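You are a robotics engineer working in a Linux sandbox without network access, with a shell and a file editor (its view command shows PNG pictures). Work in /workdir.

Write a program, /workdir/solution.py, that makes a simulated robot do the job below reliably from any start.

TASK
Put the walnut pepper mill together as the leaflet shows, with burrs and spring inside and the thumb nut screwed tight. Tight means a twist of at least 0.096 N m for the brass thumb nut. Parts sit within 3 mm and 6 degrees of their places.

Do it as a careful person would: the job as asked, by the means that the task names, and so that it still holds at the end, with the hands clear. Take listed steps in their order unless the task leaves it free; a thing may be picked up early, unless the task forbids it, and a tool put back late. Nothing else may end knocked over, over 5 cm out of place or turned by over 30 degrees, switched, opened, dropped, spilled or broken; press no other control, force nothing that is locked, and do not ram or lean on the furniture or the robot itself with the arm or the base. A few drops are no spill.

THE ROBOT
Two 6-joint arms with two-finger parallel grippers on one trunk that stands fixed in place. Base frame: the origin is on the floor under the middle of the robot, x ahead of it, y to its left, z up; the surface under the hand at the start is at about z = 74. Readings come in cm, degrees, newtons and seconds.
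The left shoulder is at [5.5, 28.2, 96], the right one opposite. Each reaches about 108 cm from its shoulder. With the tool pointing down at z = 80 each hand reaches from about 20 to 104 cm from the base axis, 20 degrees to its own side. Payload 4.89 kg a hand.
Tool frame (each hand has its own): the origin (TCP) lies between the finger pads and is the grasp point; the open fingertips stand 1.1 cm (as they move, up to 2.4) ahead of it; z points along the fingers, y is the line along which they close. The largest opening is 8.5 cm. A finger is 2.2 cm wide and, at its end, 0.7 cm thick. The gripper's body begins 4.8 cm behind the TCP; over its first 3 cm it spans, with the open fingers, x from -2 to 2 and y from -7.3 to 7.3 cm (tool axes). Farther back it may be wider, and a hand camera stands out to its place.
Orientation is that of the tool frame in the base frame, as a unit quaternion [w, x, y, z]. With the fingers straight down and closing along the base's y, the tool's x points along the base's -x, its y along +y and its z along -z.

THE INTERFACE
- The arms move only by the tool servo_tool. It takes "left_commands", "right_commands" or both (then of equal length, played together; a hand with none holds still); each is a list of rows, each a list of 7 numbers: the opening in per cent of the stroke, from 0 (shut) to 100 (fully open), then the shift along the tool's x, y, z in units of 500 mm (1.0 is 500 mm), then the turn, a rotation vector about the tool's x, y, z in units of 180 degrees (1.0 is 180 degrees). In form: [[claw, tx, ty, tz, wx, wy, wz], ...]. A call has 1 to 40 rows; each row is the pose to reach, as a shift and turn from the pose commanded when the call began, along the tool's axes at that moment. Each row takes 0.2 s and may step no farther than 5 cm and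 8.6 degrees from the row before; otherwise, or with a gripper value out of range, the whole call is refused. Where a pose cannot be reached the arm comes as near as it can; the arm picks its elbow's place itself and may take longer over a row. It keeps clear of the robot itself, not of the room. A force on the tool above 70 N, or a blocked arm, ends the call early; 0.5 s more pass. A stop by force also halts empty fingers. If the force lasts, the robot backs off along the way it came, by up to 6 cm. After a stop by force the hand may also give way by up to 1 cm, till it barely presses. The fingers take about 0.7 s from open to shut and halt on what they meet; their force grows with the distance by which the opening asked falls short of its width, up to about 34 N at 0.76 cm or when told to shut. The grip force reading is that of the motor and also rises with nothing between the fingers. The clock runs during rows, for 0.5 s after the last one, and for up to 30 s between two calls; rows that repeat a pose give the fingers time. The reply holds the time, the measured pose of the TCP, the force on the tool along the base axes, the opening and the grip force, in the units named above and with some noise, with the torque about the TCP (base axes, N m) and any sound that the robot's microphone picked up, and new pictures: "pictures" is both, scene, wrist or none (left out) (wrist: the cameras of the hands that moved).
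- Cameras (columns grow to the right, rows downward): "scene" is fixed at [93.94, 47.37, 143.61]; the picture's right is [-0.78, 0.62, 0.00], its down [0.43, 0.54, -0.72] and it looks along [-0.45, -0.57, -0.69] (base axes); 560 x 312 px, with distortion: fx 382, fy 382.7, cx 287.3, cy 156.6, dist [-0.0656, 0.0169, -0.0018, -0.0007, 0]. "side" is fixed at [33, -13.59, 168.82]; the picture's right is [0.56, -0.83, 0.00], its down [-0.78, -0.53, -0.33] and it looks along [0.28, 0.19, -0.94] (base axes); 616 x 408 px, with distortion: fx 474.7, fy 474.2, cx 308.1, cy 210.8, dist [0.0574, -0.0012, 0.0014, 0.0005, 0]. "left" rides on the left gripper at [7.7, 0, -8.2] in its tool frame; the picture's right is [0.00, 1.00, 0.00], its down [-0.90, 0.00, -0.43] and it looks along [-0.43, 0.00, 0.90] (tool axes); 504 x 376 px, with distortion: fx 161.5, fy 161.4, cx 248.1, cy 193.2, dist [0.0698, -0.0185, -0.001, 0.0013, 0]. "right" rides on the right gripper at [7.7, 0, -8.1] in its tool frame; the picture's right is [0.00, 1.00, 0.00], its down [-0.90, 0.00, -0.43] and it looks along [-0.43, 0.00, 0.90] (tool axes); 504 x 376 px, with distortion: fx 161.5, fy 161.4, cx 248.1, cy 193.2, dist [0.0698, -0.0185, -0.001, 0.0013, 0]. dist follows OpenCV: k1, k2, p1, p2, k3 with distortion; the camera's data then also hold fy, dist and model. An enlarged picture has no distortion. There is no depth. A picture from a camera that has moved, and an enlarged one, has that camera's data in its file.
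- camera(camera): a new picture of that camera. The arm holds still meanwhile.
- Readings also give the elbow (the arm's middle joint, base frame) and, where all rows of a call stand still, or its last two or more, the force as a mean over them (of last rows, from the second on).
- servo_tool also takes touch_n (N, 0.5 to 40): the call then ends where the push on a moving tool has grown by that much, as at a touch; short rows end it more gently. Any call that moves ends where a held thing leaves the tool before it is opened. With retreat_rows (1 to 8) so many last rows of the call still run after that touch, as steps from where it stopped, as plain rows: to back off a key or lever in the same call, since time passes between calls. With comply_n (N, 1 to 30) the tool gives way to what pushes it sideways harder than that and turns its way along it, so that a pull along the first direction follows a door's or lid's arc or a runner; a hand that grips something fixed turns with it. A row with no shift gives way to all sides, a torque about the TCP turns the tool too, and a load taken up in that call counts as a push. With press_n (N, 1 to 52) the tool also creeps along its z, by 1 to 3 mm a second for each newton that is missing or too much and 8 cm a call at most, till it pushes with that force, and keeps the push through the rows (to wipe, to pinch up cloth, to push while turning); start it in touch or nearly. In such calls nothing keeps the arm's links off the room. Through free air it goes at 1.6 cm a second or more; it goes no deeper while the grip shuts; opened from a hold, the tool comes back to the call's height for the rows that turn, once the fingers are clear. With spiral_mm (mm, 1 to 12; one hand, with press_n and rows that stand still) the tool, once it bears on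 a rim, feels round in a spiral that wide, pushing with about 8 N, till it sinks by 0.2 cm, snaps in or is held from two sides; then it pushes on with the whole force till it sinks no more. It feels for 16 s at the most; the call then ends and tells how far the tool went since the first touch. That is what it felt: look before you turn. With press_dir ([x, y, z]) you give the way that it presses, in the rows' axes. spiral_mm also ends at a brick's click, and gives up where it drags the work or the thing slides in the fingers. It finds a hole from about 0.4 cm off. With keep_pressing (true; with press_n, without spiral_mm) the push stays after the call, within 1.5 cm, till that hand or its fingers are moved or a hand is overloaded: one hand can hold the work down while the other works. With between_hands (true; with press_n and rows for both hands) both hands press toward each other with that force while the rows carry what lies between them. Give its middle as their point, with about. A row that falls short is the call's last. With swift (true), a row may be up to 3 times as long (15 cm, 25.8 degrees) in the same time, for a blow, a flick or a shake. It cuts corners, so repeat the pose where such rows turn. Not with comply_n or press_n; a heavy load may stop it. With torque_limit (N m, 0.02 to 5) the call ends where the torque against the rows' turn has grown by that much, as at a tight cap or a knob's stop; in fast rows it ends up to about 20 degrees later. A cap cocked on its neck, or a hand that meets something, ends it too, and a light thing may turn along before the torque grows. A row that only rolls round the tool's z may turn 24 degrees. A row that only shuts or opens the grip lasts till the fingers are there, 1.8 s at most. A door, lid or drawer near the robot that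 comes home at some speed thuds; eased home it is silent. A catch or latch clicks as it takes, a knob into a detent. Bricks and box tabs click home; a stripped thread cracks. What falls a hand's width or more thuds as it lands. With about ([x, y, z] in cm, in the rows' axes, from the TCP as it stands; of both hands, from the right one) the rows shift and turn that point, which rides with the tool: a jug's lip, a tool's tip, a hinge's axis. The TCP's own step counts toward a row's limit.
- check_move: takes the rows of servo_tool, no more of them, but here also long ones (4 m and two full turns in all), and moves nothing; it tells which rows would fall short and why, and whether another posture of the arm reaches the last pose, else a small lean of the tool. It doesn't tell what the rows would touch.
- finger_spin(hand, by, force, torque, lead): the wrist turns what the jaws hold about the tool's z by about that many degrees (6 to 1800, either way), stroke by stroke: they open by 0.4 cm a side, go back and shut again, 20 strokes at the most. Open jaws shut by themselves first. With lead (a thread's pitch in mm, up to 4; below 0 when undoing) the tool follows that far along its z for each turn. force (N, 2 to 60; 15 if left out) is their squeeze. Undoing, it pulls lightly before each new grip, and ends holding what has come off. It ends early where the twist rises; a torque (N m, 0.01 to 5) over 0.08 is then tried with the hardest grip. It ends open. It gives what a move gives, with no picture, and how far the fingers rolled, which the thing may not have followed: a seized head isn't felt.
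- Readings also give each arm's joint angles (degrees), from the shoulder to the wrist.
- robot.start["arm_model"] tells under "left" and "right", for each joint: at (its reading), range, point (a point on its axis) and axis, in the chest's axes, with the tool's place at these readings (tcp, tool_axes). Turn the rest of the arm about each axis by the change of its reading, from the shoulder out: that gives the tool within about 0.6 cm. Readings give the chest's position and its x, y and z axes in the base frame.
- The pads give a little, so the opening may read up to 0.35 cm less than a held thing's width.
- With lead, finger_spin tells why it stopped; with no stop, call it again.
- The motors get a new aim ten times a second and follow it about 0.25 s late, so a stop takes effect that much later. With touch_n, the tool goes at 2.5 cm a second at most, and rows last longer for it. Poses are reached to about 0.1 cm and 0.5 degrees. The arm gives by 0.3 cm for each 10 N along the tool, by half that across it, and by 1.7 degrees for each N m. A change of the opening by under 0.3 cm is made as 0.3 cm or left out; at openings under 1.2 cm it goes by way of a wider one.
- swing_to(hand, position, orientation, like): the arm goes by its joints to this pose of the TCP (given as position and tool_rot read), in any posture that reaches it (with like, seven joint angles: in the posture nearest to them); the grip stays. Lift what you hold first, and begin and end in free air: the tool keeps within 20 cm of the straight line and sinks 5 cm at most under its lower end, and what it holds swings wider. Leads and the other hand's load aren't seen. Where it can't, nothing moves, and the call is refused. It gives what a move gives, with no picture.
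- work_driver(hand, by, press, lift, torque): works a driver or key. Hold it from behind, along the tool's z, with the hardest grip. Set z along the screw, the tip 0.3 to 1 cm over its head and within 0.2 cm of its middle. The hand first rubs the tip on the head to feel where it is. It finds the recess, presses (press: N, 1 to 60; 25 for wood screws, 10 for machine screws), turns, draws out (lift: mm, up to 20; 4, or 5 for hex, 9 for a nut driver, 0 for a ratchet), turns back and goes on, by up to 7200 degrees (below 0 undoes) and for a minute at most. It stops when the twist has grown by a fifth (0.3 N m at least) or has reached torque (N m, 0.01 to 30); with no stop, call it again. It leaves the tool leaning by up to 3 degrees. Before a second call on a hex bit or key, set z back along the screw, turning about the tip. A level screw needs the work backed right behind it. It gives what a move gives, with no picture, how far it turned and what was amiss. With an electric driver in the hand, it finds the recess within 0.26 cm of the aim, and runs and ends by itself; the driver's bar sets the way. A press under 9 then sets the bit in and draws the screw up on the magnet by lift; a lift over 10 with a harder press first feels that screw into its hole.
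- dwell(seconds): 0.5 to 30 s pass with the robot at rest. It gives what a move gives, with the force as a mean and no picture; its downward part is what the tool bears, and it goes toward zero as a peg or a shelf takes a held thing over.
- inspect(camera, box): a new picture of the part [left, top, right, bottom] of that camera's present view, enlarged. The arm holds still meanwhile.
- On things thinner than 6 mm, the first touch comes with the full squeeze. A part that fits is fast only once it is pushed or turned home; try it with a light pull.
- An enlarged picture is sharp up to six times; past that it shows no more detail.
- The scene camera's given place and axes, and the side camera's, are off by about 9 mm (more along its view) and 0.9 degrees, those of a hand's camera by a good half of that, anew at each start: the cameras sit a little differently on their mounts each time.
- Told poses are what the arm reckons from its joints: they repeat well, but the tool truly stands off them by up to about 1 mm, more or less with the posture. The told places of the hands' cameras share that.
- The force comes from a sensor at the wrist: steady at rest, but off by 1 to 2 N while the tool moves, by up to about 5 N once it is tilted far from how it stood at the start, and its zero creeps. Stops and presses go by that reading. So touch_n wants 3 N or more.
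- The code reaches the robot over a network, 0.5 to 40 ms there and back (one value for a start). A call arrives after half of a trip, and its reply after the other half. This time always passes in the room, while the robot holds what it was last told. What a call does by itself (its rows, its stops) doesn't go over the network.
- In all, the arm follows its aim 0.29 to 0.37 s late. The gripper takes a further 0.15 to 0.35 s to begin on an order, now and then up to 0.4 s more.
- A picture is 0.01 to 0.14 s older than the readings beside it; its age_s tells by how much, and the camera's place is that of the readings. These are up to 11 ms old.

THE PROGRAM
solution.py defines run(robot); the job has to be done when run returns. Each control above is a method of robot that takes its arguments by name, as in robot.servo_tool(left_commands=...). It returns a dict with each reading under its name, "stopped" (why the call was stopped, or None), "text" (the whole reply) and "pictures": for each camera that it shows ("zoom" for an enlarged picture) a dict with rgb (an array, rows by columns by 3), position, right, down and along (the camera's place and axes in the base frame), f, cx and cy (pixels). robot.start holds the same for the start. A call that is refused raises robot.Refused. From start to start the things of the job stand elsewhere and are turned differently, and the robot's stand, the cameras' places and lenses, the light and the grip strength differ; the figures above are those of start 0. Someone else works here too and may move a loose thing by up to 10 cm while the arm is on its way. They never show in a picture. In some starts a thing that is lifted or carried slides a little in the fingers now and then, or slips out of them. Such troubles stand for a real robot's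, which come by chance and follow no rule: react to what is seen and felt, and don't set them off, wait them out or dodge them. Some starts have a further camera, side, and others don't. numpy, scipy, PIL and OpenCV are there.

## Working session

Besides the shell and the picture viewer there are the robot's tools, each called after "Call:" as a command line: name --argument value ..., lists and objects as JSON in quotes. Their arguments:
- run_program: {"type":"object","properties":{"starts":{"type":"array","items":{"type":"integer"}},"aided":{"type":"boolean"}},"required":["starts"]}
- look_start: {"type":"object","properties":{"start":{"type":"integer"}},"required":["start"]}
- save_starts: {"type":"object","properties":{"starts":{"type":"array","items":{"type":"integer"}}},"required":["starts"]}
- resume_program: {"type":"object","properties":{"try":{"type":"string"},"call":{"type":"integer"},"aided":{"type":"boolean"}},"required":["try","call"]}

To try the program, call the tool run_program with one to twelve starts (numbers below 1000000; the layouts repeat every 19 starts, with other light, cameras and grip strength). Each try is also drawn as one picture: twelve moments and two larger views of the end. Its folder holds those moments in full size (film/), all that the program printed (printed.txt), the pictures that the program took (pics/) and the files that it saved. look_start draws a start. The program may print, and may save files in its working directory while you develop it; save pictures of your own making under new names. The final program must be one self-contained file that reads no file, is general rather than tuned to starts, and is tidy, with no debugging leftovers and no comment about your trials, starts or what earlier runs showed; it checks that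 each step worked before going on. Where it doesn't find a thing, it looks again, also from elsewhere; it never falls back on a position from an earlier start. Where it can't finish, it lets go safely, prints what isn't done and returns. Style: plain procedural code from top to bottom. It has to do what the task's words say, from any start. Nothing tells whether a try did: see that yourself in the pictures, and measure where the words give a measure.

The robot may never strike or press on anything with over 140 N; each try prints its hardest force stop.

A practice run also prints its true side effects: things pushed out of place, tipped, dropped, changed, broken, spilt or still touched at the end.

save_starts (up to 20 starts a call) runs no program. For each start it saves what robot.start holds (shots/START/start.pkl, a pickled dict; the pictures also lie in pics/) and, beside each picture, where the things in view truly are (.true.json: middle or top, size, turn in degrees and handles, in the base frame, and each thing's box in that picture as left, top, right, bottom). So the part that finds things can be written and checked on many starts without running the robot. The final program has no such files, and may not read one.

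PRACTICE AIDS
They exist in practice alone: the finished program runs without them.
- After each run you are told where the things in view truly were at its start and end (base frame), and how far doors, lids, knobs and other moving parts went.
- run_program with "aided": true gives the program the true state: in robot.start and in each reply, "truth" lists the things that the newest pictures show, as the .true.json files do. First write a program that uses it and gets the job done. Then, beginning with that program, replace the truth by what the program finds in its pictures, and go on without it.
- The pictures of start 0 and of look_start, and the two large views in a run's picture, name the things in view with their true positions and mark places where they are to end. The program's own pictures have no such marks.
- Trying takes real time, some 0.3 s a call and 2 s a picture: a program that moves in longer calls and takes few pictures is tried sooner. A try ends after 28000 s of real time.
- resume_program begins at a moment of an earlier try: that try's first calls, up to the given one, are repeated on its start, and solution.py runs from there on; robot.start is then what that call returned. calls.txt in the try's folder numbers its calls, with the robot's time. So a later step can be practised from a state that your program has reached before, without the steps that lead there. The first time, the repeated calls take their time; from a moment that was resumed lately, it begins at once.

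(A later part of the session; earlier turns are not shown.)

```bash
cd /workdir/dev && cat p4_look.py p5_survey.py
```

```text
# ---------------------------------------------------------------- looking through a hand's camera

def snap(cell, hand, box):
    """An enlarged picture of a box in the hand camera's view, as a view in the base frame."""
    arm = cell["arms"][hand]
    picture = control(cell, "inspect", camera=hand, box=[int(round(edge)) for edge in box])["pictures"]["zoom"]
    told = camera_of(picture)
    if "mount" not in arm:
        arm["mount"] = arm["lens"] = inverse(arm["pose"]) @ told
    arm["pose"] = told @ inverse(arm["mount"])
    boxes = [box for each in cell["arms"].values() for box in gripper_boxes(each["pose"], each["width"])[:-1]]
    return make_view(picture["rgb"], arm["pose"] @ arm["lens"], picture["f"], picture["cx"], picture["cy"],
                     [(inverse(pose), half) for pose, half, _ in boxes])


def look(cell, hand, points, margin=0.6):
    """The sharpest view that takes in these points."""
    arm = cell["arms"][hand]
    size = arm["size"]
    local = place(inverse(arm["pose"] @ arm.get("lens", arm["mount"])), points)
    flat = local[:, :2] / np.maximum(local[:, 2:], 1)
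    square = np.minimum((flat ** 2).sum(1, keepdims=True), 2.5)
    pixels = arm["centre"] + arm["f"] * flat * (1 + arm["dist"][0] * square + arm["dist"][1] * square ** 2)
    half = np.ptp(pixels, axis=0) / 2 + margin * arm["f"] / max(local[:, 2].mean(), 5)
    half = size * np.clip((half / size).max(), 1 / 12, 1 / 2)
    middle = np.clip((pixels.min(0) + pixels.max(0)) / 2, half, size - half)
    return snap(cell, hand, np.r_[middle - half, middle + half])


def seen_from(view, base):
    """The same view, told in another frame."""
    return dict(view, pose=inverse(base) @ view["pose"], blocks=[(to_box @ base, half) for to_box, half in view["blocks"]])


def calibrate(cell, hand):
    """Find how the camera really sits on the hand, from its view of the open finger pads."""
    arm = cell["arms"][hand]
    set_jaws(cell, hand, STROKE)
    corner = np.tile(arm["centre"], 2)
    views = [snap(cell, hand, corner + np.array([left, 12, left + 110, 94]) * arm["f"] / 161.5) for left in (-128, 18)]
    pairs = [(PADS, dict(seen_from(view, arm["pose"]), blocks=())) for view in views]
    loose = [0.5] * 3 + [2] * 3
    pose, share = settle(pairs, [PADS_IN_TOOL], lattice([1.5] * 3, 0.12), 0.12, loose)
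    if share > 0.55:
        arm["lens"] = PADS_IN_TOOL @ inverse(refine(pairs, pose, loose)) @ arm["lens"]
    return share > 0.55


def spins(pose, angles):
    return [pose @ frame(rot=turn([0, 0, spin])) for spin in angles]


def find_in_hand(cell, hand):
    """Measure how the load lies between the fingers; it may have slid or turned there."""
    arm = cell["arms"][hand]
    name, held = arm["load"]
    model = MODELS[name]
    pairs = [(model, seen_from(look(cell, hand, place(arm["pose"] @ held, model["skin"]), 0.9), arm["pose"]))]
    depth = 0.02 if name == "spring" else 0.25
    near = settle(pairs, [held], lattice([0.25, 0.15, depth], 0.05), 0.05, [0.3, 0.15, depth, 0.5, 0.5, 4])
    starts = [turned(pose, tip, (0, 0, fingertip(arm["width"]) - 0.6))
              for pose in spins(held, range(-36, 37, 12) if name in KEYED else (0,))
              for tip in itertools.product((0, -8, 8), (0, -8, 8, -16, 16), (0,))]
    wide = settle(pairs, starts, lattice([0.8, 0.15, 0.8], 0.07), 0.07, [0.3, 0.15, 0.3, 5, 5, 5], 8)
    pose, share = wide if wide[1] > near[1] + (0.15 if name == "spring" else 0.07) else near
    if share < 0.3:
        raise Trouble("the %s is not to be made out between the fingers" % name)
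    arm["load"] = name, pose


def on_shaft(cell, name):
    if not {name, "mill"} <= cell["parts"].keys():
        return False
    x, y, z = place(inverse(cell["parts"]["mill"]), cell["parts"][name][:3, 3])
    return np.hypot(x, y) < 0.8 and z > 1


def stands_by_mill(cell, hand, tool, spread):
    """Shifts of a tool pose that show the shaft from either side: (how wide apart they are, from 0 to 2; poses)."""
    arm = cell["arms"][hand]
    eye, tip = (tool @ arm["lens"])[:3, 3], place(cell["parts"]["mill"], SHAFT_TOP * UP)
    ahead, side = unit(tool[:3, 0] * [1, 1, 0]), unit(tool[:3, 1] * [1, 1, 0])
    forward = -0.28 if tool[2, 0] > 0.25 else 0.28
    things = obstacles(cell, hand)
    apart, stands = 0, []
    for sign in (1, -1):
        for scale, ahead_scale in ((1, 1), (1, 0), (0.6, 0.6), (0.6, -1), (0.3, 0.3), (0, -1)):
            offset = (eye[2] - tip[2]) * (ahead_scale * forward * ahead + scale * sign * spread * side)
            stand = shifted(tool, (tip + offset - eye) * [1, 1, 0])
            if room_at(cell, hand, stand, arm["width"], things, True) > 0.4:
                apart += 0.4 + 0.4 * scale + 0.2 * ahead_scale
                stands.append(stand)
                break
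    return apart, stands


def views_of_mill(cell, hand, choices, spread, points):
    """Look from either side of the shaft with one of these {key: (worth, tool pose)}; gives the key and the views."""
    arm, views = cell["arms"][hand], []
    found = {key: stands_by_mill(cell, hand, tool, spread) for key, (_, tool) in choices.items()}
    key = max(choices, key=lambda each: choices[each][0] + 1.5 * found[each][0])
    for stand in sorted(found[key][1], key=lambda pose: np.linalg.norm(pose[:3, 3] - arm["pose"][:3, 3])):
        travel(cell, hand, stand)
        views.append(look(cell, hand, points, 1.0))
        views[-1]["blocks"] += [(inverse(pose), half) for pose, half, _ in load_box(arm, arm["pose"])]
    if not views:
        raise Trouble("there is no room to look at the mill")
    return key, views


def fit_mill(cell, views):
    """Measure the place and turn of the mill as far as it is built."""
    model, expected = MODELS["mill"], at_rest(cell, "mill", cell["parts"]["mill"])
    pose, share = settle([(model, view) for view in views], [expected], lattice([0.9, 0.9, 0], 0.07), 0.07,
                         [0.3, 0.3, 0.05, 0.2, 0.2, 1])
    if share < 0.3:
        raise lose(cell, "mill", expected[:3, 3])
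    shaft = make_model(model["solids"][2:4], 0.1, model["solids"][:2] + model["solids"][4:])
    pairs = [(shaft, view) for view in views]
    loose = [0.08, 0.08, 0.03, 0.1, 0.1, 1 if cell["done"] else 6]
    turns = (0,) if cell["done"] else np.arange(-40, 50, 10)
    fits = [refine(pairs, start, loose, (3, 2, 2, 1.5, 1.5)) for start in spins(pose, turns)]
    pose = refine(pairs, max(fits, key=lambda fit: np.divide(*support(pairs, fit))), loose, (2, 1.5, 1.5))
    cell["parts"]["mill"] = frame(pose[:3, 3], turn([0, 0, heading_of(pose[:3, 0])]))


def find_on_shaft(cell, hand, name):
    """Look from both sides for a part on the shaft; gives its height over its seat, or None if it isn't there."""
    mill, arm = cell["parts"]["mill"], cell["arms"][hand]
    model = make_model(raised(SOLIDS[name], SEAT[name]), around=MODELS["mill"]["solids"])
    choices = {heading: (0, frame(place(mill, (SHAFT_TOP + 6) * UP), tool_rot(heading))) for heading in (180, 110, 250)}
    choices["as it is"] = 0.5, arm["aim"]
    _, views = views_of_mill(cell, hand, choices, 0.5, place(mill, np.r_[model["skin"], model["skin"] + 2 * UP]))
    pairs = [(model, view) for view in views]
    starts, loose = [mill], [0.15, 0.15, 0.2, 2, 2, 5]
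    if name == "crank":
        starts = [frame(mill[:3, 3], rot) @ turned(np.eye(4), [0, sag, 0], (2.0, 0, SEAT[name]))
                  for rot in (turn([0, 0, spin]) @ mill[:3, :3] for spin in range(0, 360, 10)) for sag in (0, 8)]
    travel_left = max(SHAFT_TOP - SEAT[name], 1) / 2
    near = settle(pairs, starts, lattice([0.25, 0.25, 0.15], 0.07), 0.07, loose)
    wide = settle(pairs, starts, lattice([0.25, 0.25, travel_left], 0.07) + travel_left * UP, 0.07, loose)
    pose, share = wide if wide[1] > near[1] + 0.1 else near
    if share < 0.3:
        return None
    cell["parts"][name] = pose @ frame(SEAT[name] * UP)
    return cell["parts"][name][2, 3] - mill[2, 3] - SEAT[name]


# ---------------------------------------------------------------- finding the board and the parts

TABLE, BOARD_BEVEL = 74.0, 0.25
BOARD_MODEL = make_model([(body([(1, -BOARD[2]), (1, -BOARD_BEVEL)], oblong(*BOARD[:2], (BOARD_CORNER,) * 2)), None)], 0.5)
SURVEY_HEIGHT, SURVEY_HALF, SURVEY_GRAIN = 40.0, 22.0, 0.05
STATIONS = ((-6, 16), (-6, -16), (-1, 0), (-22, 18), (-22, -18), (-6, 36), (-6, -36))


def find_board(cell):
    """Look down with both hands from well above the table, check their cameras and fit the board's outline."""
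    for ahead in (62, 72, 52):
        for hand, arm in cell["arms"].items():
            move(cell, hand, lifted(arm["aim"], TABLE + 36))
            move(cell, hand, frame([ahead, 22 * arm["side"], TABLE + 36], tool_rot(180)))
        if not all([calibrate(cell, hand) for hand in HANDS]):
            continue
        views = [snap(cell, hand, [0, 0, *arm["size"]]) for hand, arm in cell["arms"].items()]
        middle = frame([ahead + 3, 0, TABLE + BOARD[2]])
        pose, share = settle([(BOARD_MODEL, view) for view in views], spins(middle, range(-12, 13, 3)),
                             lattice([18, 24, 1.5], 0.7), 0.7, [2, 2, 2, 0.01, 0.01, 3])
        if share > 0.35:
            top = middle[2, 3] if abs(pose[2, 3] - middle[2, 3]) < 0.3 else pose[2, 3]
            cell["board"] = frame([*pose[:2, 3], top], turn([0, 0, heading_of(pose[:3, 0])]))
            return
    raise Trouble("the board is not to be seen")


def overview(cell, hand, middle):
    """A sharp view straight down on a square of the table, pieced together from enlarged pictures."""
    arm, top = cell["arms"][hand], cell["board"][2, 3]
    park(cell, OTHER[hand])
    travel(cell, hand, frame([middle[0] + 3.5, middle[1], top + SURVEY_HEIGHT - 8], tool_rot(180)), STROKE)
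    eye, middle = (arm["pose"] @ arm["lens"])[:3, 3], np.r_[middle[:2], top]
    count, f = int(2 * SURVEY_HALF / SURVEY_GRAIN), (eye[2] - top) / SURVEY_GRAIN
    down = dict(pose=frame(eye, tool_rot(90)), f=f, centre=count / 2 + (eye - middle)[1::-1] / SURVEY_GRAIN)
    floor = eye + (eye[2] - top) * ray(down, np.dstack(np.meshgrid(np.arange(count), np.arange(count))))
    colours, weights = np.zeros((count, count, 3)), np.zeros((count, count))
    half = SURVEY_HALF * np.array([1 / 3, 1 / 2, 0])
    for x, y in ((x, y) for x in (-2, 0, 2) for y in (-1, 1)):
        tile = look(cell, hand, middle + half * ([x, y, 0] + CORNERS), 1.5)
        pixels = project(tile, floor)[0]
        inside = np.minimum(pixels, np.array(tile["rgb"].shape[1::-1]) - 1 - pixels).min(2)
        weight = np.clip(inside / 40, 0, 1) ** 2
        colours += weight[..., None] * sample(tile["rgb"], pixels)
        weights += weight
    view = make_view(colours / np.maximum(weights, 1e-9)[..., None], down["pose"], f, *down["centre"], tile["blocks"])
    return tidy_overview(cell, dict(view, floor_points=floor), weights > 0)


def tidy_overview(cell, view, covered):
    """Note the board's grey, and drop the edges that the board's rim and the view's own border make."""
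    floor = view["floor_points"]
    board = view["image"][on_board(cell, floor, -1) & covered]
    rim = on_board(cell, floor, 0.25) & ~on_board(cell, floor, -0.25)
    keep = cv2.erode(np.uint8(covered), np.ones((9, 9))) * np.where(rim, 0.01, 1)
    return dict(view, tensor=np.float32(view["tensor"] * keep[..., None]),
                grey=np.percentile(board, 40, axis=0) if len(board) > 5000 else np.full(3, 170.0))


def busyness(cell, view, radius):
    """How much a view from above has, within a radius of each place, of sharp edges in several directions."""
    xx, xy, yy = np.moveaxis(view["tensor"], 2, 0)
    weight = (xx + yy) / (xx + yy + (4 * view["floor"]) ** 2) ** 2
    xx, xy, yy = (cv2.GaussianBlur(np.float32(part * weight), (0, 0), radius / SURVEY_GRAIN) for part in (xx, xy, yy))
    before_leaflet = place(inverse(cell["board"]), view["floor_points"])[..., 0] < BOARD[0] + 2
    return np.float32(((xx + yy) / 2 - np.hypot((xx - yy) / 2, xy)) * radius * before_leaflet)


def ways_to_lie(cell, name, spot, step):
    """Lists of rotations for a part that stands, lies toppled, is upside down or leans on the board's edge."""
    headings = np.arange(0, 360, step)
    if name == "crank":
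        ways = [[turn([0, 0, heading]) @ turn(tip) for heading in headings]
                for tip in ([0, 0, 0], [90, 0, 0], [-90, 0, 0], [0, -163, 0])]
    else:
        period = dict(mill=360 if "crank" in cell["done"] else 90, cone=180).get(name, 1)
        spun = [turn([0, 0, heading]) for heading in headings if heading < period]
        toppled = [turn(level(heading) * tilt) for heading in headings for tilt in TOPPLED.get(name, ())]
        ways = [spun, toppled, [rot @ turn([180, 0, 0]) for rot in spun if name not in ("mill", "spring")]]
    for outward in (cell["board"][:3, :3] @ level(heading) for heading in range(0, 360, 90)):
        if spot is not None and MODELS[name]["half"][0] > 1.5 and on_board(cell, spot - 3 * outward) \
                and not on_board(cell, spot + 1.5 * outward):
            ways.append([turn(np.cross(UP, outward) * (27 if name == "ring" else 18)) @ rot for rot in ways[0]])
    return [way for way in ways if way]


def slid_to(eye, points, heights):
    """Points moved along their lines of sight to these heights."""
    return eye + (points - eye) * ((heights - eye[2]) / (points[..., 2] - eye[2]))[..., None]


def colour_match(name, view, pose):
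    """From 0 to 1: how well the picture has a part's colours at a pose, taking the board as grey."""
    core = MODELS[name]["core"]
    colours = sample(view["image"], project(view, place(pose, core))[0][None]) / view["grey"]
    hue, tint, light = cv2.cvtColor(np.float32(colours), cv2.COLOR_RGB2HSV)[0].T
    walnut = (hue > 6) & (hue < 27) & (tint > 0.2) | (light < 0.3)
    brass, glare = (hue > 29) & (hue < 66) & (tint > 0.45), (light > 1.1) & (tint < 0.5)
    plain, knob = tint < 0.3, (core[:, 0] > 4) & (core[:, 2] > 0.7)
    if name == "crank":
        return min((brass | glare)[~knob].mean() / 0.55, walnut[knob].mean() / 0.55, 1)
    right = dict(cone=plain & (light > 0.7), ring=plain & (light < 0.75) | (light < 0.35), spring=plain,
                 barrel=walnut, disc=brass | glare, head=walnut, nut=brass).get(name, plain | walnut)
    return min(right.mean() / 0.55, 1)


def likely_places(cell, name, view, busy):
    """Where a part's middle may be, from a scan of all busy places of a view from above."""
    model, eye, step = MODELS[name], view["pose"][:3, 3], 0.2
    reach = int(min(model["half"].max(), 2.5) / SURVEY_GRAIN)
    floor = view["floor_points"][::4, ::4][cv2.dilate(np.uint8(busy), np.ones((reach, reach)))[::4, ::4] > 0]
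    zones = np.floor((floor[:, :2] - eye[:2]) / 15 + 0.5) @ [1, 10]
    found = []
    for rot in sum(ways_to_lie(cell, name, None, 15 if model["size"] > 6.5 else 30), []):
        rise = ((model["middle"] - model["skin"]) @ rot[2]).max()
        middles = slid_to(eye, floor, cell["board"][2, 3] + rise)
        middles = slid_to(eye, middles, ground(cell, middles, 0.5) + rise)
        for zone in np.unique(zones):
            group = middles[zones == zone]
            pose = frame(group.mean(0) - rot @ model["middle"], rot)
            borne, total = scan([(model, view)], pose, group - group.mean(0), step, 60)
            for _ in range(2):
                best = borne.argmax()
                colour = colour_match(name, view, shifted(pose, group[best] - group.mean(0)))
                found.append((borne[best] * (0.3 + 0.7 * colour) - 0.15 * total, group[best]))
                borne[np.abs(group - group[best]).max(1) < 2] = 0
    places = []
    for worth, middle in sorted(found, key=lambda pair: -pair[0]):
        if worth > 0 and len(places) < 4 and all(np.linalg.norm(middle - other) > 2.5 for other in places):
            places.append(middle)
    return places


def looseness(cell, name, pose):
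    """How far a resting part's pose may be off along and about x, y and z."""
    skin = place(pose, MODELS[name]["skin"])
    by_edge = on_board(cell, skin, 0.3).any() and not on_board(cell, place(pose, MODELS[name]["middle"]), -0.5)
    standing = angle(pose[:3, 2], UP) < 5 and not by_edge
    return [0.3, 0.3, 0.015, 0.3, 0.3, 4] if standing else [0.3, 0.3, 0.08, 4, 4, 4]


def hole_is_missing(name, views, pose):
    """Whether a view that should look into the nut's thread shows no dark hole there."""
    for view in views:
        if name == "nut" and angle(-pose[:3, 2], view["pose"][:3, 3] - pose[:3, 3]) < 45:
            hole, face = (sample(view["image"], project(view, place(pose, [r * level(a) for a in range(0, 360, 20)]))[0][None])
                          for r in (0.2, 0.7))
            if np.percentile(hole.sum(2), 30) > 0.6 * np.median(face.sum(2)):
                return True
    return False


def fit_resting(cell, name, views, middle, reach):
    """Try every way in which a part may lie about a point; gives the pose that the views bear out best."""
    model, eye = MODELS[name], views[-1]["pose"][:3, 3]
    pairs, fits = [(model, view) for view in views], []
    for way in ways_to_lie(cell, name, middle, 9):
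        spot = middle
        for _ in range(2):
            pose = at_rest(cell, name, frame(spot - way[0] @ model["middle"], way[0]))
            spot = slid_to(eye, spot, place(pose, model["middle"])[2])
        poses = [frame(spot - rot @ model["middle"], rot) for rot in way]
        pose = settle(pairs, poses, lattice([reach, reach, 0], 0.1), 0.1, looseness(cell, name, poses[0]), 3)[0]
        borne, total = support(pairs, pose)
        fits.append(((borne - 0.4 * total) / total ** 0.5 - hole_is_missing(name, views, pose), pose))
    return max(fits, key=lambda fit: fit[0])[1]


def guesses(cell, view, names):
    """(worth, name, pose, view) for each fit of a part that a view from above bears out."""
    found = []
    for name in names:
        busy = busyness(cell, view, 0.6 if MODELS[name]["half"][1] < 2 else 1.6)
        for middle in likely_places(cell, name, view, busy > 0.015):
            pose = fit_resting(cell, name, [view], middle, max(0.7, 0.2 * MODELS[name]["size"]))
            borne, total = support([(MODELS[name], view)], pose)
            borne *= 0.3 + 0.7 * colour_match(name, view, pose)
            borne *= min(sample(busy, project(view, place(pose, MODELS[name]["core"]))[0][None]).max() / 0.03, 1)
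            in_front = place(inverse(cell["board"]), place(pose, MODELS[name]["middle"]))[0] < BOARD[0] + 1
            if borne > 0.33 * total and in_front:
                found.append((borne - 0.25 * total, name, pose, view))
    return found


def covered_by(view, name, pose):
    """The coarse cells of a view that a part covers."""
    return set(map(tuple, np.int32(project(view, place(pose, MODELS[name]["core"]))[0] * SURVEY_GRAIN / 0.5)))


def sort_out(found):
    """One pose for each part, the best borne out first, such that no two claim the same place."""
    parts = {}
    for _, name, pose, view in sorted(found, key=lambda guess: -guess[0]):
        if name not in parts:
            covered = covered_by(view, name, pose)
            if all(len(covered & covered_by(view, *other)) < 0.45 * len(covered) for other in parts.items()):
                parts[name] = pose
    return parts


def survey(cell):
    """Look the table over and place all loose parts anew, from one station after another till none is missing."""
    in_hand = [arm["load"][0] for arm in cell["arms"].values() if arm["load"]]
    names = [name for name in ("mill", *ORDER) if name not in in_hand + cell["done"] and not on_shaft(cell, name)]
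    stations = list(place(cell["board"], [[x, y, 0] for x, y in STATIONS]))
    stations[2:2] = [spot for spot in cell["missing"].values() if spot is not None][:1]
    found, parts = [], {}
    for count, middle in enumerate(stations):
        hand = HANDS[int(middle[1] < cell["board"][1, 3])]
        try:
            found += guesses(cell, overview(cell, OTHER[hand] if cell["arms"][hand]["load"] else hand, middle), names)
        except Trouble as trouble:
            print(trouble)
        doubts = [sum(name == other and np.linalg.norm(pose[:3, 3] - spot) < 1.5 for other, spot in cell["mistakes"])
                  for _, name, pose, _ in found]
        parts = sort_out([(guess[0] / (1 + doubt), *guess[1:]) for guess, doubt in zip(found, doubts)
                          if doubt < 2 or count == len(stations) - 1])
        if count > 0 and all(name in parts for name in cell["missing"]):
            break
    if "mill" in parts and "mill" not in cell["missing"] and \
            np.linalg.norm((parts["mill"] - cell["parts"]["mill"])[:3, 3]) < 0.6:
        del parts["mill"]
    cell["parts"].update(parts)
    cell["missing"] = {name: spot for name, spot in cell["missing"].items() if name not in parts}


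def teeth_showing(views, pose):
    """Whether the ring's top has the light tips of its teeth: 1 if so, -1 if not, 0 if the views don't show it."""
    bearings = np.radians(np.arange(360))
    circle, ripples = np.c_[np.cos(bearings), np.sin(bearings), np.zeros(360)], []
    for view in views:
        eye, tips = place(inverse(pose), view["pose"][:3, 3]), 1.11 * circle + 1.66 * UP
        sight = tips[:, None] + unit(eye - tips)[:, None] * np.linspace(0.15, 4, 25)[:, None]
        clear = ~solid_at(MODELS["ring"], sight).any(1) & ~blocked(view, place(pose, tips))
        for radius in np.arange(1.02, 1.21, 0.03) if clear.mean() > 0.3 and eye[2] > 4 else ():
            light = sample(view["image"], project(view, place(pose, radius * circle + 1.65 * UP))[0][None])[0].sum(1) + 1
            ripple = light / np.convolve(np.r_[light[-10:], light, light[:9]], np.ones(20) / 20, "valid") - 1
            ripples.append(2 * abs((ripple * np.exp(18j * bearings))[clear].mean()))
    return np.sign(max(ripples) - 0.1) if ripples else 0


def ring_way_up(cell, views, pose, expected):
    """The ring's outline is the same at both ends: choose the end by its teeth, or else as expected."""
    ends = [pose, pose @ frame(1.8 * UP, turn([180, 0, 0]))]
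    trusted = cell["ring_flips"] < 2
    pose = max(ends, key=lambda end: 2 * trusted * teeth_showing(views, end) + 0.5 * end[:3, 2] @ expected[:3, 2])
    cell["ring_flips"] += pose[2, 2] < -0.5 < expected[2, 2]
    return pose
```

```bash
cd /workdir/dev && cat p6_handle.py p7_work.py p8_main.py
```

```text
# ---------------------------------------------------------------- choosing a grip

def grip_on(name, rot, centre, limits, aside=0.0):
    """A part's pose in the tool frame when a point of it is held near the fingertips.

    rot is the tool's rotation in the part's frame; limits are (direction, distance) pairs in that frame: how far
    the pads may reach from the point.
    """
    tip = fingertip(grip_width(name, rot.T)) - PAD_CORNER
    corners = np.array([[x * (1.1 - PAD_CORNER), 0, tip] for x in (-1, 1)])
    point = np.array([-aside, 0, tip - 0.6])
    for direction, distance in limits * 6:
        way = (direction @ rot) * [1, 0, 1]
        over = ((corners - point) @ way).max() + PAD_CORNER * np.linalg.norm(way) - distance
        point = point + max(over, 0) * way / max(way @ way, 0.1)
    return inverse(frame(centre - rot @ point, rot))


def upright_grip(name, spin, lean, extra=0.0, at=(0, 0, 0)):
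    return grip_on(name, tool_rot(spin, lean), at + (LOWEST[name] + extra + 0.5) * UP, [(-UP, 0.5)],
                   0.3 * np.sign(lean) * (abs(lean) < 35))


def back_off(tool, distance):
    """A pose on the way in to a grip: as nearly above it as the open fingers allow."""
    return shifted(tool, distance * unit(UP - tool[2, 1] * tool[:3, 1]))


def strain(arm, tool):
    """How awkward a pose is for an arm, from 0 to about 1."""
    stance = posture(arm, tool)
    return 0.5 * (stance["roll"] / 166) ** 4 + 5 * max(stance["stretch"] - 0.85, 0) + \
        max(-tool[1, 3] * arm["side"], 0) / 60


def rate(cell, hand, tool, width, things, loaded=False):
    """The worth of a pose that is reached from above: its room, less its strain; None where it won't do."""
    room = room_at(cell, hand, tool, width, things)
    for height in (3, 7, 11, 15, 19):
        if room > 0.15:
            room = min(room, room_at(cell, hand, back_off(tool, height), width, things, loaded))
    return min(room, 1.2) - 0.4 * strain(cell["arms"][hand], tool) if room > 0.15 else None


def pick_ratings(cell, hand, name, grips):
    """(worth, grip, opening) for each grip with which a loose part can be taken."""
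    points, weights = obstacles(cell, hand, [name], False)
    own = place(cell["parts"][name], MODELS[name]["skin"])
    things = np.concatenate([points, own]), np.r_[weights, np.full(len(own), 4.0)]
    for held in grips:
        tool = cell["parts"][name] @ inverse(held)
        for play, cost in ((1.6, 0), (0.9, 0.3)) if tool[2, 2] < -0.45 else ():
            worth = rate(cell, hand, tool, grip_width(name, held) + play, things)
            if worth is not None:
                yield worth - cost, held, grip_width(name, held) + play


def seat_ratings(cell, hand, name, held, turns):
    """{turn on the shaft: worth} for each turn with which a held part can be brought to its seat."""
    things, mill = obstacles(cell, hand, [name, "mill"], False), cell["parts"]["mill"]
    rated = {}
    for spin, pose in zip(turns, spins(mill @ frame((SEAT[name] + 0.3) * UP), turns)):
        if name == "crank" and np.abs(wrap(heading_of(pose[:3, 0]) - np.array(cell["crank_headings"]))).min() > 45:
            continue
        swept = spins(shifted(pose, (SHOULDER - SEAT[name]) * UP), (-KEY_PLAY, KEY_PLAY) if name in KEYED else ())
        if all(room_at(cell, hand, each @ inverse(held), WIDTH[name], things) > 0.15 for each in swept):
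            rated[spin] = rate(cell, hand, pose @ inverse(held), WIDTH[name] + 1.2, things)
    return {spin: worth for spin, worth in rated.items() if worth is not None}


def plan_mount(cell, name, hands=HANDS):
    """The best (hand, grip, opening) that takes a part from where it lies straight to its seat, or None."""
    tilt, plans = angle(cell["parts"][name][:3, 2], UP), []
    for hand, (rank, lean) in itertools.product(hands if tilt < 40 else (), enumerate(LEANS[name])):
        seats = seat_ratings(cell, hand, name, upright_grip(name, 0, lean), range(0, 360, 15))
        for extra, spin in itertools.product((0, 0.3) if name == "crank" or tilt > 8 else (0,), range(0, 360, 15)):
            fitting = [worth for turned_by, worth in seats.items() if name not in KEYED or (turned_by - spin) % 90 == 0]
            if name == "crank":
                fitting = seat_ratings(cell, hand, name, upright_grip(name, spin, lean), range(0, 360, 90)).values()
            grips = [upright_grip(name, spin, lean, extra)] if fitting else []
            plans += [(worth + max(fitting) - 0.5 * rank - extra, hand, held, opening)
                      for worth, held, opening in pick_ratings(cell, hand, name, grips)]
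    return max(plans, key=lambda plan: plan[0])[1:] if plans else None


def shifting_grips(cell, name):
    """Grips with which a part can be carried elsewhere and, where it doesn't stand, turned toward upright."""
    part, all_round = cell["parts"][name], range(0, 360, 15)
    tilt, down = angle(part[:3, 2], UP), -part[2, :3]
    if tilt < 40:
        holds = [(0, (0, 0, 0))] + [(0.3, (0, 0, 0))] * (tilt > 8 or name == "crank") + [(0.9, KNOB)] * (name == "crank")
        return [upright_grip(name, spin, lean, extra, at)
                for spin in all_round for lean in (0, 25, -25, 45) for extra, at in holds]
    centre = KNOB + 1.35 * UP if name == "crank" and tilt < 125 else WAIST[name] * UP
    middle = place(part, centre)
    floor, base = (down, middle[2] - ground(cell, middle) - 0.2), (-UP, min(centre[2] - 0.15, 0.9))
    if tilt > 125:
        return [grip_on(name, tool_rot(spin, lean), centre, [floor, (-np.sign(lean) * level(spin), WIDTH[name] / 2 - 0.15)])
                for spin in all_round for lean in (-150, -135, -120, 120, 135, 150, 180)]
    grips = [grip_on(name, tool_rot(heading_of(down) + spin, lean), centre, [floor] + [base] * (abs(lean) < 70))
             for spin in (-15, 0, 15, 165, 180, 195) for size in (35, 45, 55, 65, 90, 115) for lean in (-size, size)]
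    if name not in ("mill", "barrel", "crank"):
        grips += [grip_on(name, part[:3, :3].T @ tool_rot(heading_of(part[:3, 2]) + spin, lean), MODELS[name]["middle"],
                          [floor], aside) for spin in (-90, 90) for lean in (0, -30, 30) for aside in (0, -0.5, 0.5)]
    return grips


def ways_down(name, held):
    """(cost, lean of the hand) for setting a load down, the cheapest first: upright, or as near to it as may be."""
    half = MODELS[name]["half"]
    steepest, ways = np.degrees(np.arctan2(half[:2].max(), half[2])), []
    for lean in np.arange(-55, 56, 2.5):
        tilt = angle(tool_rot(0, lean) @ held[:3, 2], UP)
        costs = [rest / 60 + abs(tilt - rest) / 20 for rest in (*TOPPLED.get(name, ()), 180)]
        ways.append((min(1.5 * tilt / steepest, *costs) + abs(lean) / 1000, lean))
    return sorted(ways)


def plan_shift(cell, name, hands=HANDS):
    """The best (hand, grip, opening) for moving a part to a better place, or None."""
    plans = [(worth - 1.5 * ways_down(name, held)[0][0] - 0.5 * (abs(held[1, 2]) > 0.8 or np.hypot(*held[:2, 3]) > 4.5),
              hand, held, opening)
             for hand in hands for worth, held, opening in pick_ratings(cell, hand, name, shifting_grips(cell, name))]
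    return max(plans, key=lambda plan: plan[0])[1:] if plans else None


def free_spots(cell, name, near):
    """Places on the board with room all round, a little way from where a part was, the best first."""
    spots = place(cell["board"], lattice([8, 22, 0], 2) - [1, 0, 0])
    spots = spots[np.linalg.norm((spots - near)[:, :2], axis=1) > 4]
    room = np.full(len(spots), 7.0)
    for other, pose in cell["parts"].items():
        points = place(pose, MODELS[other]["skin"])
        gaps = np.linalg.norm(spots[:, None, :2] - points[:, :2], axis=2) - 0.4 * (points[:, 2] - spots[:, 2:])
        room = np.minimum(room, gaps.min(1) - MODELS[name]["half"][0] + 1)
    unhandy = np.abs(spots[:, 1]) + np.abs(spots[:, 0] - 62)
    cost = 0.04 * np.linalg.norm(spots - near, axis=1) + (0.2 if name == "mill" else 0.03) * unhandy - room
    return spots[np.argsort(cost)]


def plan_set_down(cell, hand):
    """The best pose on the board for the load; one that will lie on its side is turned to face a hand."""
    arm = cell["arms"][hand]
    name, held = arm["load"]
    things, spots = obstacles(cell, hand), free_spots(cell, name, arm["pose"][:3, 3])[:48:4]
    for _, lean in ways_down(name, held)[::2]:
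        places = []
        for (rank, spot), heading in itertools.product(enumerate(spots), range(0, 360, 20)):
            part = frame(rot=tool_rot(heading, lean)) @ held
            part = at_rest(cell, name, shifted(part, spot - place(part, MODELS[name]["middle"])))
            worth = rate(cell, hand, shifted(part @ inverse(held), 0.3 * UP), arm["width"] + 1.2, things, True)
            if worth is not None:
                places.append((worth - 0.15 * rank + abs(part[1, 2]), part))
        if places:
            return max(places, key=lambda pair: pair[0])[1]
    raise Trouble("there is no room to put the %s down" % name)


def stand_off(tool, distance):
    return shifted(tool, -distance * unit(tool[:3, 2] * [1, 1, 0]) + 0.1 * distance * UP)


def plan_hold(cell, hand):
    """The best (worth, tool pose) for steadying the foot while the other hand turns the nut, or None."""
    mill = cell["parts"]["mill"]
    above = [frame(place(mill, height * UP), tool_rot(heading)) for height in (16.4, 21) for heading in range(0, 360, 45)]
    stances = [posture(cell["arms"][OTHER[hand]], tool) for tool in above]
    if stances.count(None) > 4:
        return None
    boxes = [box for tool in above for box in gripper_boxes(tool, 3)[10:]]
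    column = points_on(boxes + link_boxes(next(filter(None, stances))["joints"]))
    things = obstacles(cell, hand, other_arm=False)
    plans = []
    for spin in range(0, 360, 10):
        tool = mill @ inverse(upright_grip("mill", spin, 60))
        worth = rate(cell, hand, stand_off(tool, 8), STROKE, things)
        if worth is not None and min(room_at(cell, hand, stand_off(tool, d), STROKE, things) for d in (0, 3)) > 0.15:
            boxes = gripper_boxes(tool, STROKE)[11:12] + link_boxes(posture(cell["arms"][hand], tool)["joints"])
            apart = clearance(cell, boxes, (column, np.full(len(column), 0.5)))
            if apart > 0.3:
                plans.append((worth + apart, tool))
    return max(plans, key=lambda plan: plan[0], default=None)


def crank_headings(cell):
    """The ways in which the crank may point so that a hand can still steady the mill for the nut."""
    headings = []
    for mill in spins(cell["parts"]["mill"], (0,) if "crank" in cell["done"] else (0, 90, 180, 270)):
        built = {name: mill @ frame(SEAT[name] * UP) for name in ("barrel", "head", "crank")}
        if any(plan_hold(dict(cell, parts=dict(built, mill=mill)), hand) for hand in HANDS):
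            headings.append(heading_of(mill[:3, 0]))
    return headings


# ---------------------------------------------------------------- taking and mounting

def check_load(cell, hand):
    arm = cell["arms"][hand]
    if abs(arm["width"] - grip_width(*arm["load"])) > 0.45:
        raise Trouble("the %s is not in the fingers as it should be" % arm["load"][0])


def measure_part(cell, name, views):
    """Measure a loose part in close views: in the first one, every way that it may lie is tried again."""
    model, expected = MODELS[name], cell["parts"][name]
    pairs = [(model, view) for view in views]
    if len(views) == 1:
        pose = fit_resting(cell, name, views, place(expected, model["middle"]), 1.0)
    else:
        pose = settle(pairs, [expected], lattice([0.4, 0.4, 0], 0.06), 0.06, looseness(cell, name, expected))[0]
    if np.divide(*support(pairs[-1:], pose, 2.5)) < 0.35:
        cell["mistakes"].append((name, expected[:3, 3]))
        raise lose(cell, name, expected[:3, 3])
    if name == "ring" and len(views) > 1:
        pose = ring_way_up(cell, views, pose, expected)
    elif name == "ring" and pose[:3, 2] @ expected[:3, 2] < 0:
        pose = pose @ frame(1.8 * UP, turn([180, 0, 0]))
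    cell["parts"][name] = at_rest(cell, name, pose)


def grasp(cell, name, plan, hands):
    """Close a hand on a part; plan chooses hand, grip and opening.  Gives the hand, or None if no plan holds."""
    views = []
    for close in (False, True):
        chosen = plan(cell, name, hands)
        if chosen is None:
            return None
        hand, held, opening = chosen
        hands, arm, before = [hand], cell["arms"][hand], cell["parts"][name]
        park(cell, OTHER[hand])
        tool = before @ inverse(held)
        travel(cell, hand, back_off(tool, 3.5) if close else lifted(tool, safe_height(cell, hand, tool)), opening)
        if not on_shaft(cell, name):
            views.append(look(cell, hand, place(before, MODELS[name]["skin"]), 0.6 if close else 1.5))
            measure_part(cell, name, views)
    if angle(before[:3, 2], cell["parts"][name][:3, 2]) > 20:
        return None
    tool = cell["parts"][name] @ inverse(held)
    move(cell, hand, back_off(tool, 2.5), 1.0)
    if move(cell, hand, tool, 0.5, touch_n=6) and np.linalg.norm(arm["pose"][:3, 3] - tool[:3, 3]) > 0.3:
        raise Trouble("the fingers met something on their way to the %s" % name)
    set_jaws(cell, hand, 0)
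    if abs(arm["width"] - grip_width(name, held)) > 0.45:
        set_jaws(cell, hand, opening)
        raise lose(cell, name, before[:3, 3])
    arm["load"] = name, held
    del cell["parts"][name]
    return hand


def take(cell, name, plan, hands=HANDS):
    hand = grasp(cell, name, plan, hands)
    if hand:
        move(cell, hand, shifted(cell["arms"][hand]["aim"], 2.5 * UP), 0.8)
        check_load(cell, hand)
        find_in_hand(cell, hand)
    return hand


def let_go(cell, hand, pose):
    """Open the fingers and lift the hand; the load is then taken to lie at that pose."""
    arm = cell["arms"][hand]
    name, held = arm["load"]
    arm["load"], arm["screwing"], cell["parts"][name] = None, False, pose
    set_jaws(cell, hand, max(arm["width"], grip_width(name, held)) + 1.2)
    rise(cell, hand)


def set_down(cell, hand):
    """Put the load down on a free spot of the board; tells whether it is sure to stay as it was put."""
    name, held = cell["arms"][hand]["load"]
    part = plan_set_down(cell, hand)
    tool = part @ inverse(held)
    travel(cell, hand, shifted(tool, 1.5 * UP))
    move(cell, hand, shifted(tool, -0.05 * UP), 0.1, touch_n=3.5)
    let_go(cell, hand, part)
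    tilt = angle(part[:3, 2], UP)
    if 12 < tilt and all(abs(tilt - rest) > 12 for rest in (*TOPPLED.get(name, ()), 180)):
        cell["missing"][name] = part[:3, 3]
        survey(cell)


def shift(cell, name):
    """Move a part to a handier place or nearer to upright; where no hand can get at it, move a neighbour."""
    away = {other: np.linalg.norm((pose - cell["parts"][name])[:2, 3]) for other, pose in cell["parts"].items()}
    for other in sorted(away, key=away.get):
        if away[other] < 16 and other not in cell["missing"] and plan_shift(cell, other):
            hand = take(cell, other, plan_shift)
            if hand:
                set_down(cell, hand)
            return
    raise Trouble("no hand can get at the %s" % name)


def steer(cell, hand, goal):
    """Bring the tool to a pose as closely as the arm can, correcting by its readings."""
    arm = cell["arms"][hand]
    move(cell, hand, goal, 1.0)
    for _ in range(3):
        miss = goal[:3, 3] - arm["pose"][:3, 3]
        if np.hypot(*miss[:2]) < 0.05:
            break
        aim = shifted(arm["aim"], miss * [1, 1, 0])
        servo(cell, hand, [shifted(aim, 0.3 * UP), aim, aim])


def sight_seat(cell, hand):
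    """Hover by the shaft and measure it and the load; gives the load's pose if it could sink to the foot's underside."""
    name, held = cell["arms"][hand]["load"]
    mill, choices = cell["parts"]["mill"], {}
    for spin, worth in seat_ratings(cell, hand, name, held, range(0, 360, 90 if name in KEYED else 15)).items():
        tool = spins(mill, [spin])[0] @ inverse(held)
        if name == "crank" and "nut" in cell["parts"]:
            to_nut = place(inverse(mill), cell["parts"]["nut"][:3, 3])
            worth -= max(level(spin) @ to_nut, 0) * 100 / np.linalg.norm(to_nut) ** 3
        choices[spin] = worth, lifted(tool, safe_height(cell, hand, tool))
    if not choices:
        raise Trouble("the %s can't be brought to its seat with this grip" % name)
    spin, views = views_of_mill(cell, hand, choices, 0.4, place(mill, MODELS["foot"]["skin"]))
    check_load(cell, hand)
    fit_mill(cell, views)
    find_in_hand(cell, hand)
    return spins(cell["parts"]["mill"], [spin])[0]


def lowest_release(cell, hand, tool):
    """How far down the shaft the hand can bring its load before it would touch the mill."""
    arm = cell["arms"][hand]
    name, points = arm["load"][0], place(cell["parts"]["mill"], MODELS["mill"]["edges"][:, :3])
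    for height in SEAT[name] + np.arange(0, 1.6, 0.05):
        above = [shifted(tool, (height + more) * UP) for more in (0, 1, 3, 6)]
        if all(posture(arm, pose, 4) and clearance(cell, gripper_boxes(pose, arm["width"]),
                                                    (points, np.ones(len(points)))) > 0.1 for pose in above):
            return height
    raise Trouble("the %s can't be brought down to its seat with this grip" % name)


def sweep(cell, hand, pose, axis, by):
    """Turn the load about the shaft to either side of a pose, as far as the arm can, and back to it."""
    angles = by * np.r_[np.linspace(0, -1, 6), np.linspace(-1, 1, 11), np.linspace(1, 0, 6), 0]
    poses = [turned(pose, spin * UP, axis) for spin in angles]
    things = obstacles(cell, hand, ["mill"])
    servo(cell, hand, [pose for pose in poses if room_at(cell, hand, pose, 2.0, things, leeway=4) > 0.1] or [pose])


def thread(cell, hand, seat, hops):
    """Lower the load down the shaft by touch; tells whether it got to its seat.

    Where it catches, it is lifted a little and tried close by.  A square hole is turned to and fro on the shaft's
    shoulder till it drops on, and then once more through its play, which leaves the shaft true to it.
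    """
    arm = cell["arms"][hand]
    name, held = arm["load"]
    tool = seat @ inverse(held)
    goal, slack = (SEAT[name] + 0.1, 0.6) if name == "nut" else (lowest_release(cell, hand, tool), 0.22)
    travel(cell, hand, lifted(tool, safe_height(cell, hand, tool)))
    steer(cell, hand, shifted(tool, (SHAFT_TOP + 0.4) * UP))
    centred = shifted(arm["aim"], (tool[2, 3] - arm["aim"][2, 3]) * UP)
    for count, hop in enumerate(hops):
        line = shifted(centred, turn([0, 0, heading_of(tool[:3, 0])]) @ hop)
        if count:
            move(cell, hand, shifted(arm["aim"], 0.4 * UP), 0.2)
            move(cell, hand, shifted(line, (arm["aim"][2, 3] - line[2, 3]) * UP))
        reached = lower(cell, hand, line, max(goal, SHOULDER - 0.6), 0.1)
        if name in KEYED and abs(reached - SHOULDER) < 0.4:
            sweep(cell, hand, shifted(line, (reached - 0.15) * UP), seat[:3, 3], KEY_PLAY * (1 + count % 3))
            reached = lower(cell, hand, line, SHOULDER - 0.6, 0.1)
        if reached < SHOULDER - 0.4:
            if name in KEYED:
                sweep(cell, hand, arm["aim"], seat[:3, 3], KEY_PLAY)
            if lower(cell, hand, line, goal + 1.2, 0.5) < goal + 1.4:
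                lower(cell, hand, line, goal, 0.1)
        check_load(cell, hand)
        if arm["pose"][2, 3] - line[2, 3] < goal + slack + 0.03 * count:
            return True
    return False


def lower(cell, hand, line, height, step):
    """Feel the way down till the load is at that height over the foot's underside; gives the height reached."""
    arm = cell["arms"][hand]
    if height < arm["aim"][2, 3] - line[2, 3]:
        move(cell, hand, shifted(line, height * UP), step, touch_n=4)
    return arm["pose"][2, 3] - line[2, 3]


def bring_to_seat(cell, hand):
    """Thread the load on the shaft, measuring anew and searching wider where it won't go; gives its pose."""
    name = cell["arms"][hand]["load"][0]
    for radius, first in ((0.12, 0), (0.25, 0), (0.18, 45)):
        seat = sight_seat(cell, hand)
        if thread(cell, hand, seat, [np.zeros(3)] + [radius * level(first + way) for way in (0, 180, 90, 270)]):
            if name in KEYED:
                cell["parts"]["mill"] = seat
            return seat @ frame(SEAT[name] * UP)
    raise Trouble("the %s catches on the shaft" % name)


def confirm(cell, hand, name):
    """See that a part is on its seat, and count it as part of the mill."""
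    height = find_on_shaft(cell, hand, name)
    if height is None:
        cell["parts"].pop(name, None)
        raise lose(cell, name, cell["parts"]["mill"][:3, 3] + [5, 0, 0], "is not on the shaft")
    cell["missing"].pop(name, None)
    if height > dict(spring=0.7, crank=0.6).get(name, 0.27):
        raise Trouble("the %s has not gone down to its seat" % name)
    part, mill = cell["parts"].pop(name), cell["parts"]["mill"]
    if name == "crank":
        cell["parts"]["mill"] = frame(mill[:3, 3], turn([0, 0, heading_of(part[:3, 0])]))
    cell["done"].append(name)
    MODELS["mill"] = mill_model(cell["done"])
    print("the %s is on" % name)


# ---------------------------------------------------------------- the nut

def steady_mill(cell, hand):
    """Slide the open fingers round the foot and shut them."""
    arm, (_, tool) = cell["arms"][hand], plan_hold(cell, hand)
    park(cell, OTHER[hand])
    travel(cell, hand, stand_off(tool, 8), STROKE)
    arm["steadies"] = True
    if move(cell, hand, tool, 0.5, touch_n=6) and np.linalg.norm(arm["pose"][:3, 3] - tool[:3, 3]) > 0.3:
        raise lose(cell, "mill", cell["parts"]["mill"][:3, 3])
    set_jaws(cell, hand, WIDTH["mill"] + 0.6)
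    set_jaws(cell, hand, 0)
    if abs(arm["width"] - WIDTH["mill"]) > 0.45:
        raise lose(cell, "mill", cell["parts"]["mill"][:3, 3])


def leave_mill(cell, hand):
    arm = cell["arms"][hand]
    set_jaws(cell, hand, STROKE)
    move(cell, hand, stand_off(arm["aim"], 8), 1.0)
    arm["steadies"] = False


def spin_nut(cell, hand, by):
    """Turn the nut stroke by stroke and roll the open hand back; tells whether the twist rose."""
    arm = cell["arms"][hand]
    reply = control(cell, "finger_spin", hand=hand, by=by, force=20, torque=1.9 * TIGHT, lead=PITCH_MM * np.sign(by))
    arm["aim"], roll = arm["pose"], reply[hand + "_joint angles"][6] * arm["side"]
    set_jaws(cell, hand, WIDTH["nut"] + 1.0)
    servo(cell, hand, spins(arm["aim"], np.linspace(0, roll, 2 + int(abs(roll) / 8))))
    return bool(reply["stopped"])


def twist_felt(cell, hand):
    return np.mean([control(cell, "dwell", seconds=0.5)[hand + "_wrist_torque"][2] for _ in range(5)])


def prove_twist(cell, hand):
    """Turn the nut on in small steps with the hardest grip; gives the twist that it has stood."""
    arm = cell["arms"][hand]
    at_ease, twists = twist_felt(cell, hand), [0.0]
    set_jaws(cell, hand, 0)
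    check_load(cell, hand)
    while len(twists) < 7 and twists[-1] < 1.5 * TIGHT:
        servo(cell, hand, spins(arm["aim"], (2, 2)))
        twists.append(twist_felt(cell, hand) - at_ease)
    set_jaws(cell, hand, WIDTH["nut"] + 1.0)
    return max(twists)


def screw_down(cell, hand):
    """Run the nut down its thread and tighten it; a nut that binds early is backed off and started again."""
    arm = cell["arms"][hand]
    for count in range(8):
        bound = spin_nut(cell, hand, 1080)
        height = (arm["pose"] @ arm["load"][1])[2, 3] - cell["parts"]["mill"][2, 3]
        if bound or count >= 2:
            if bound and height > SEAT["nut"] + 0.35 and count < 4:
                spin_nut(cell, hand, -180)
                continue
            twist = prove_twist(cell, hand)
            if twist > 1.3 * TIGHT:
                print("the nut stands a twist of %.2f N m" % twist)
                return
    raise Trouble("the nut does not come tight")


def fasten(cell):
    """One hand steadies the foot while the other puts the nut on and screws it tight."""
    hands = [hand for hand in HANDS if plan_hold(cell, OTHER[hand])]
    if not hands:
        return shift(cell, "mill")
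    if on_shaft(cell, "nut"):
        steady_mill(cell, OTHER[hands[0]])
        hand = grasp(cell, "nut", plan_mount, hands[:1])
        if hand is None:
            raise Trouble("no hand can get at the nut")
    else:
        if plan_mount(cell, "nut", hands) is None:
            return shift(cell, "nut")
        hand = take(cell, "nut", plan_mount, hands)
        if hand is None:
            return
        steady_mill(cell, OTHER[hand])
        bring_to_seat(cell, hand)
    cell["arms"][hand]["screwing"] = True
    screw_down(cell, hand)
    let_go(cell, hand, cell["parts"]["mill"] @ frame(SEAT["nut"] * UP))
    park(cell, hand)
    leave_mill(cell, OTHER[hand])
    park(cell, OTHER[hand])
    confirm(cell, hand, "nut")


# ---------------------------------------------------------------- the job

def free_hands(cell):
    """Lift both hands clear; a hand lets go of a nut that is on its thread."""
    for hand, arm in cell["arms"].items():
        if arm["screwing"]:
            cell["missing"]["nut"] = arm["pose"][:3, 3]
            let_go(cell, hand, arm["pose"] @ arm["load"][1])
        if not arm["steadies"]:
            rise(cell, hand)
    for hand, arm in cell["arms"].items():
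        if arm["steadies"]:
            park(cell, OTHER[hand])
            leave_mill(cell, hand)
            rise(cell, hand)


def recover(cell, name):
    """After a mishap: free the hands, find out where things are, and put down what is still held."""
    free_hands(cell)
    spot = cell["missing"].get(name)
    if spot is not None and "mill" in cell["parts"] and np.linalg.norm((spot - cell["parts"]["mill"][:3, 3])[:2]) < 3:
        hand = min(HANDS, key=lambda each: np.linalg.norm(cell["arms"][each]["pose"][:3, 3] - spot))
        park(cell, OTHER[hand])
        cell["parts"].pop(name, None)
        if name != "nut":
            return confirm(cell, hand, name)
        if find_on_shaft(cell, hand, name) is not None:
            del cell["missing"][name]
    if cell["missing"] or not on_shaft(cell, name):
        survey(cell)
    for hand, arm in cell["arms"].items():
        if arm["load"] and "mill" not in cell["missing"]:
            set_down(cell, hand)


def stands_well(cell):
    """Whether the mill stands flat, clear of the board's edge, and where both hands can work on it."""
    mill = cell["parts"]["mill"]
    if angle(mill[:3, 2], UP) > 4 or on_board(cell, mill[:3, 3], -2) != on_board(cell, mill[:3, 3], 2.5):
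        return False
    cell["crank_headings"] = crank_headings(cell)
    return len(cell["crank_headings"]) >= (1 if cell["done"] else 3)


def advance(cell, name):
    """Take the next step with a part."""
    for needed in ("mill", name):
        if needed in cell["missing"]:
            raise Trouble("the %s has not been found" % needed)
    if not stands_well(cell):
        shift(cell, "mill")
    elif name == "nut":
        fasten(cell)
    elif plan_mount(cell, name) is None:
        shift(cell, name)
    else:
        hand = take(cell, name, plan_mount)
        if hand:
            let_go(cell, hand, bring_to_seat(cell, hand))
            confirm(cell, hand, name)


def put_on(cell, name):
    troubled = False
    for _ in range(30):
        try:
            (recover if troubled else advance)(cell, name)
            troubled = False
        except Trouble as trouble:
            print(trouble)
            troubled = True
        if name in cell["done"]:
            return
    raise Trouble("the %s could not be put on" % name)


def withdraw(cell):
    """Put down whatever is still held and take both hands out of the way."""
    for step, hand in ((step, hand) for step in ("free", "set down", "park") for hand in HANDS):
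        try:
            if step == "free":
                free_hands(cell)
            elif step == "park":
                park(cell, hand)
            elif cell["arms"][hand]["load"]:
                set_down(cell, hand)
        except Trouble as trouble:
            print(trouble)


def run(robot):
    cell = dict(robot=robot, arms={hand: make_arm(robot.start, hand) for hand in HANDS}, parts={}, done=[],
                missing=dict.fromkeys(("mill", *ORDER)), mistakes=[], ring_flips=0, crank_headings=[])
    MODELS["mill"] = mill_model([])
    try:
        find_board(cell)
        survey(cell)
        for name in ORDER:
            put_on(cell, name)
    except Trouble as trouble:
        print(trouble)
    if "board" in cell:
        withdraw(cell)
    undone = [name for name in ORDER if name not in cell["done"]]
    print("not done: " + ", ".join(undone) if undone else "the mill is put together")
```

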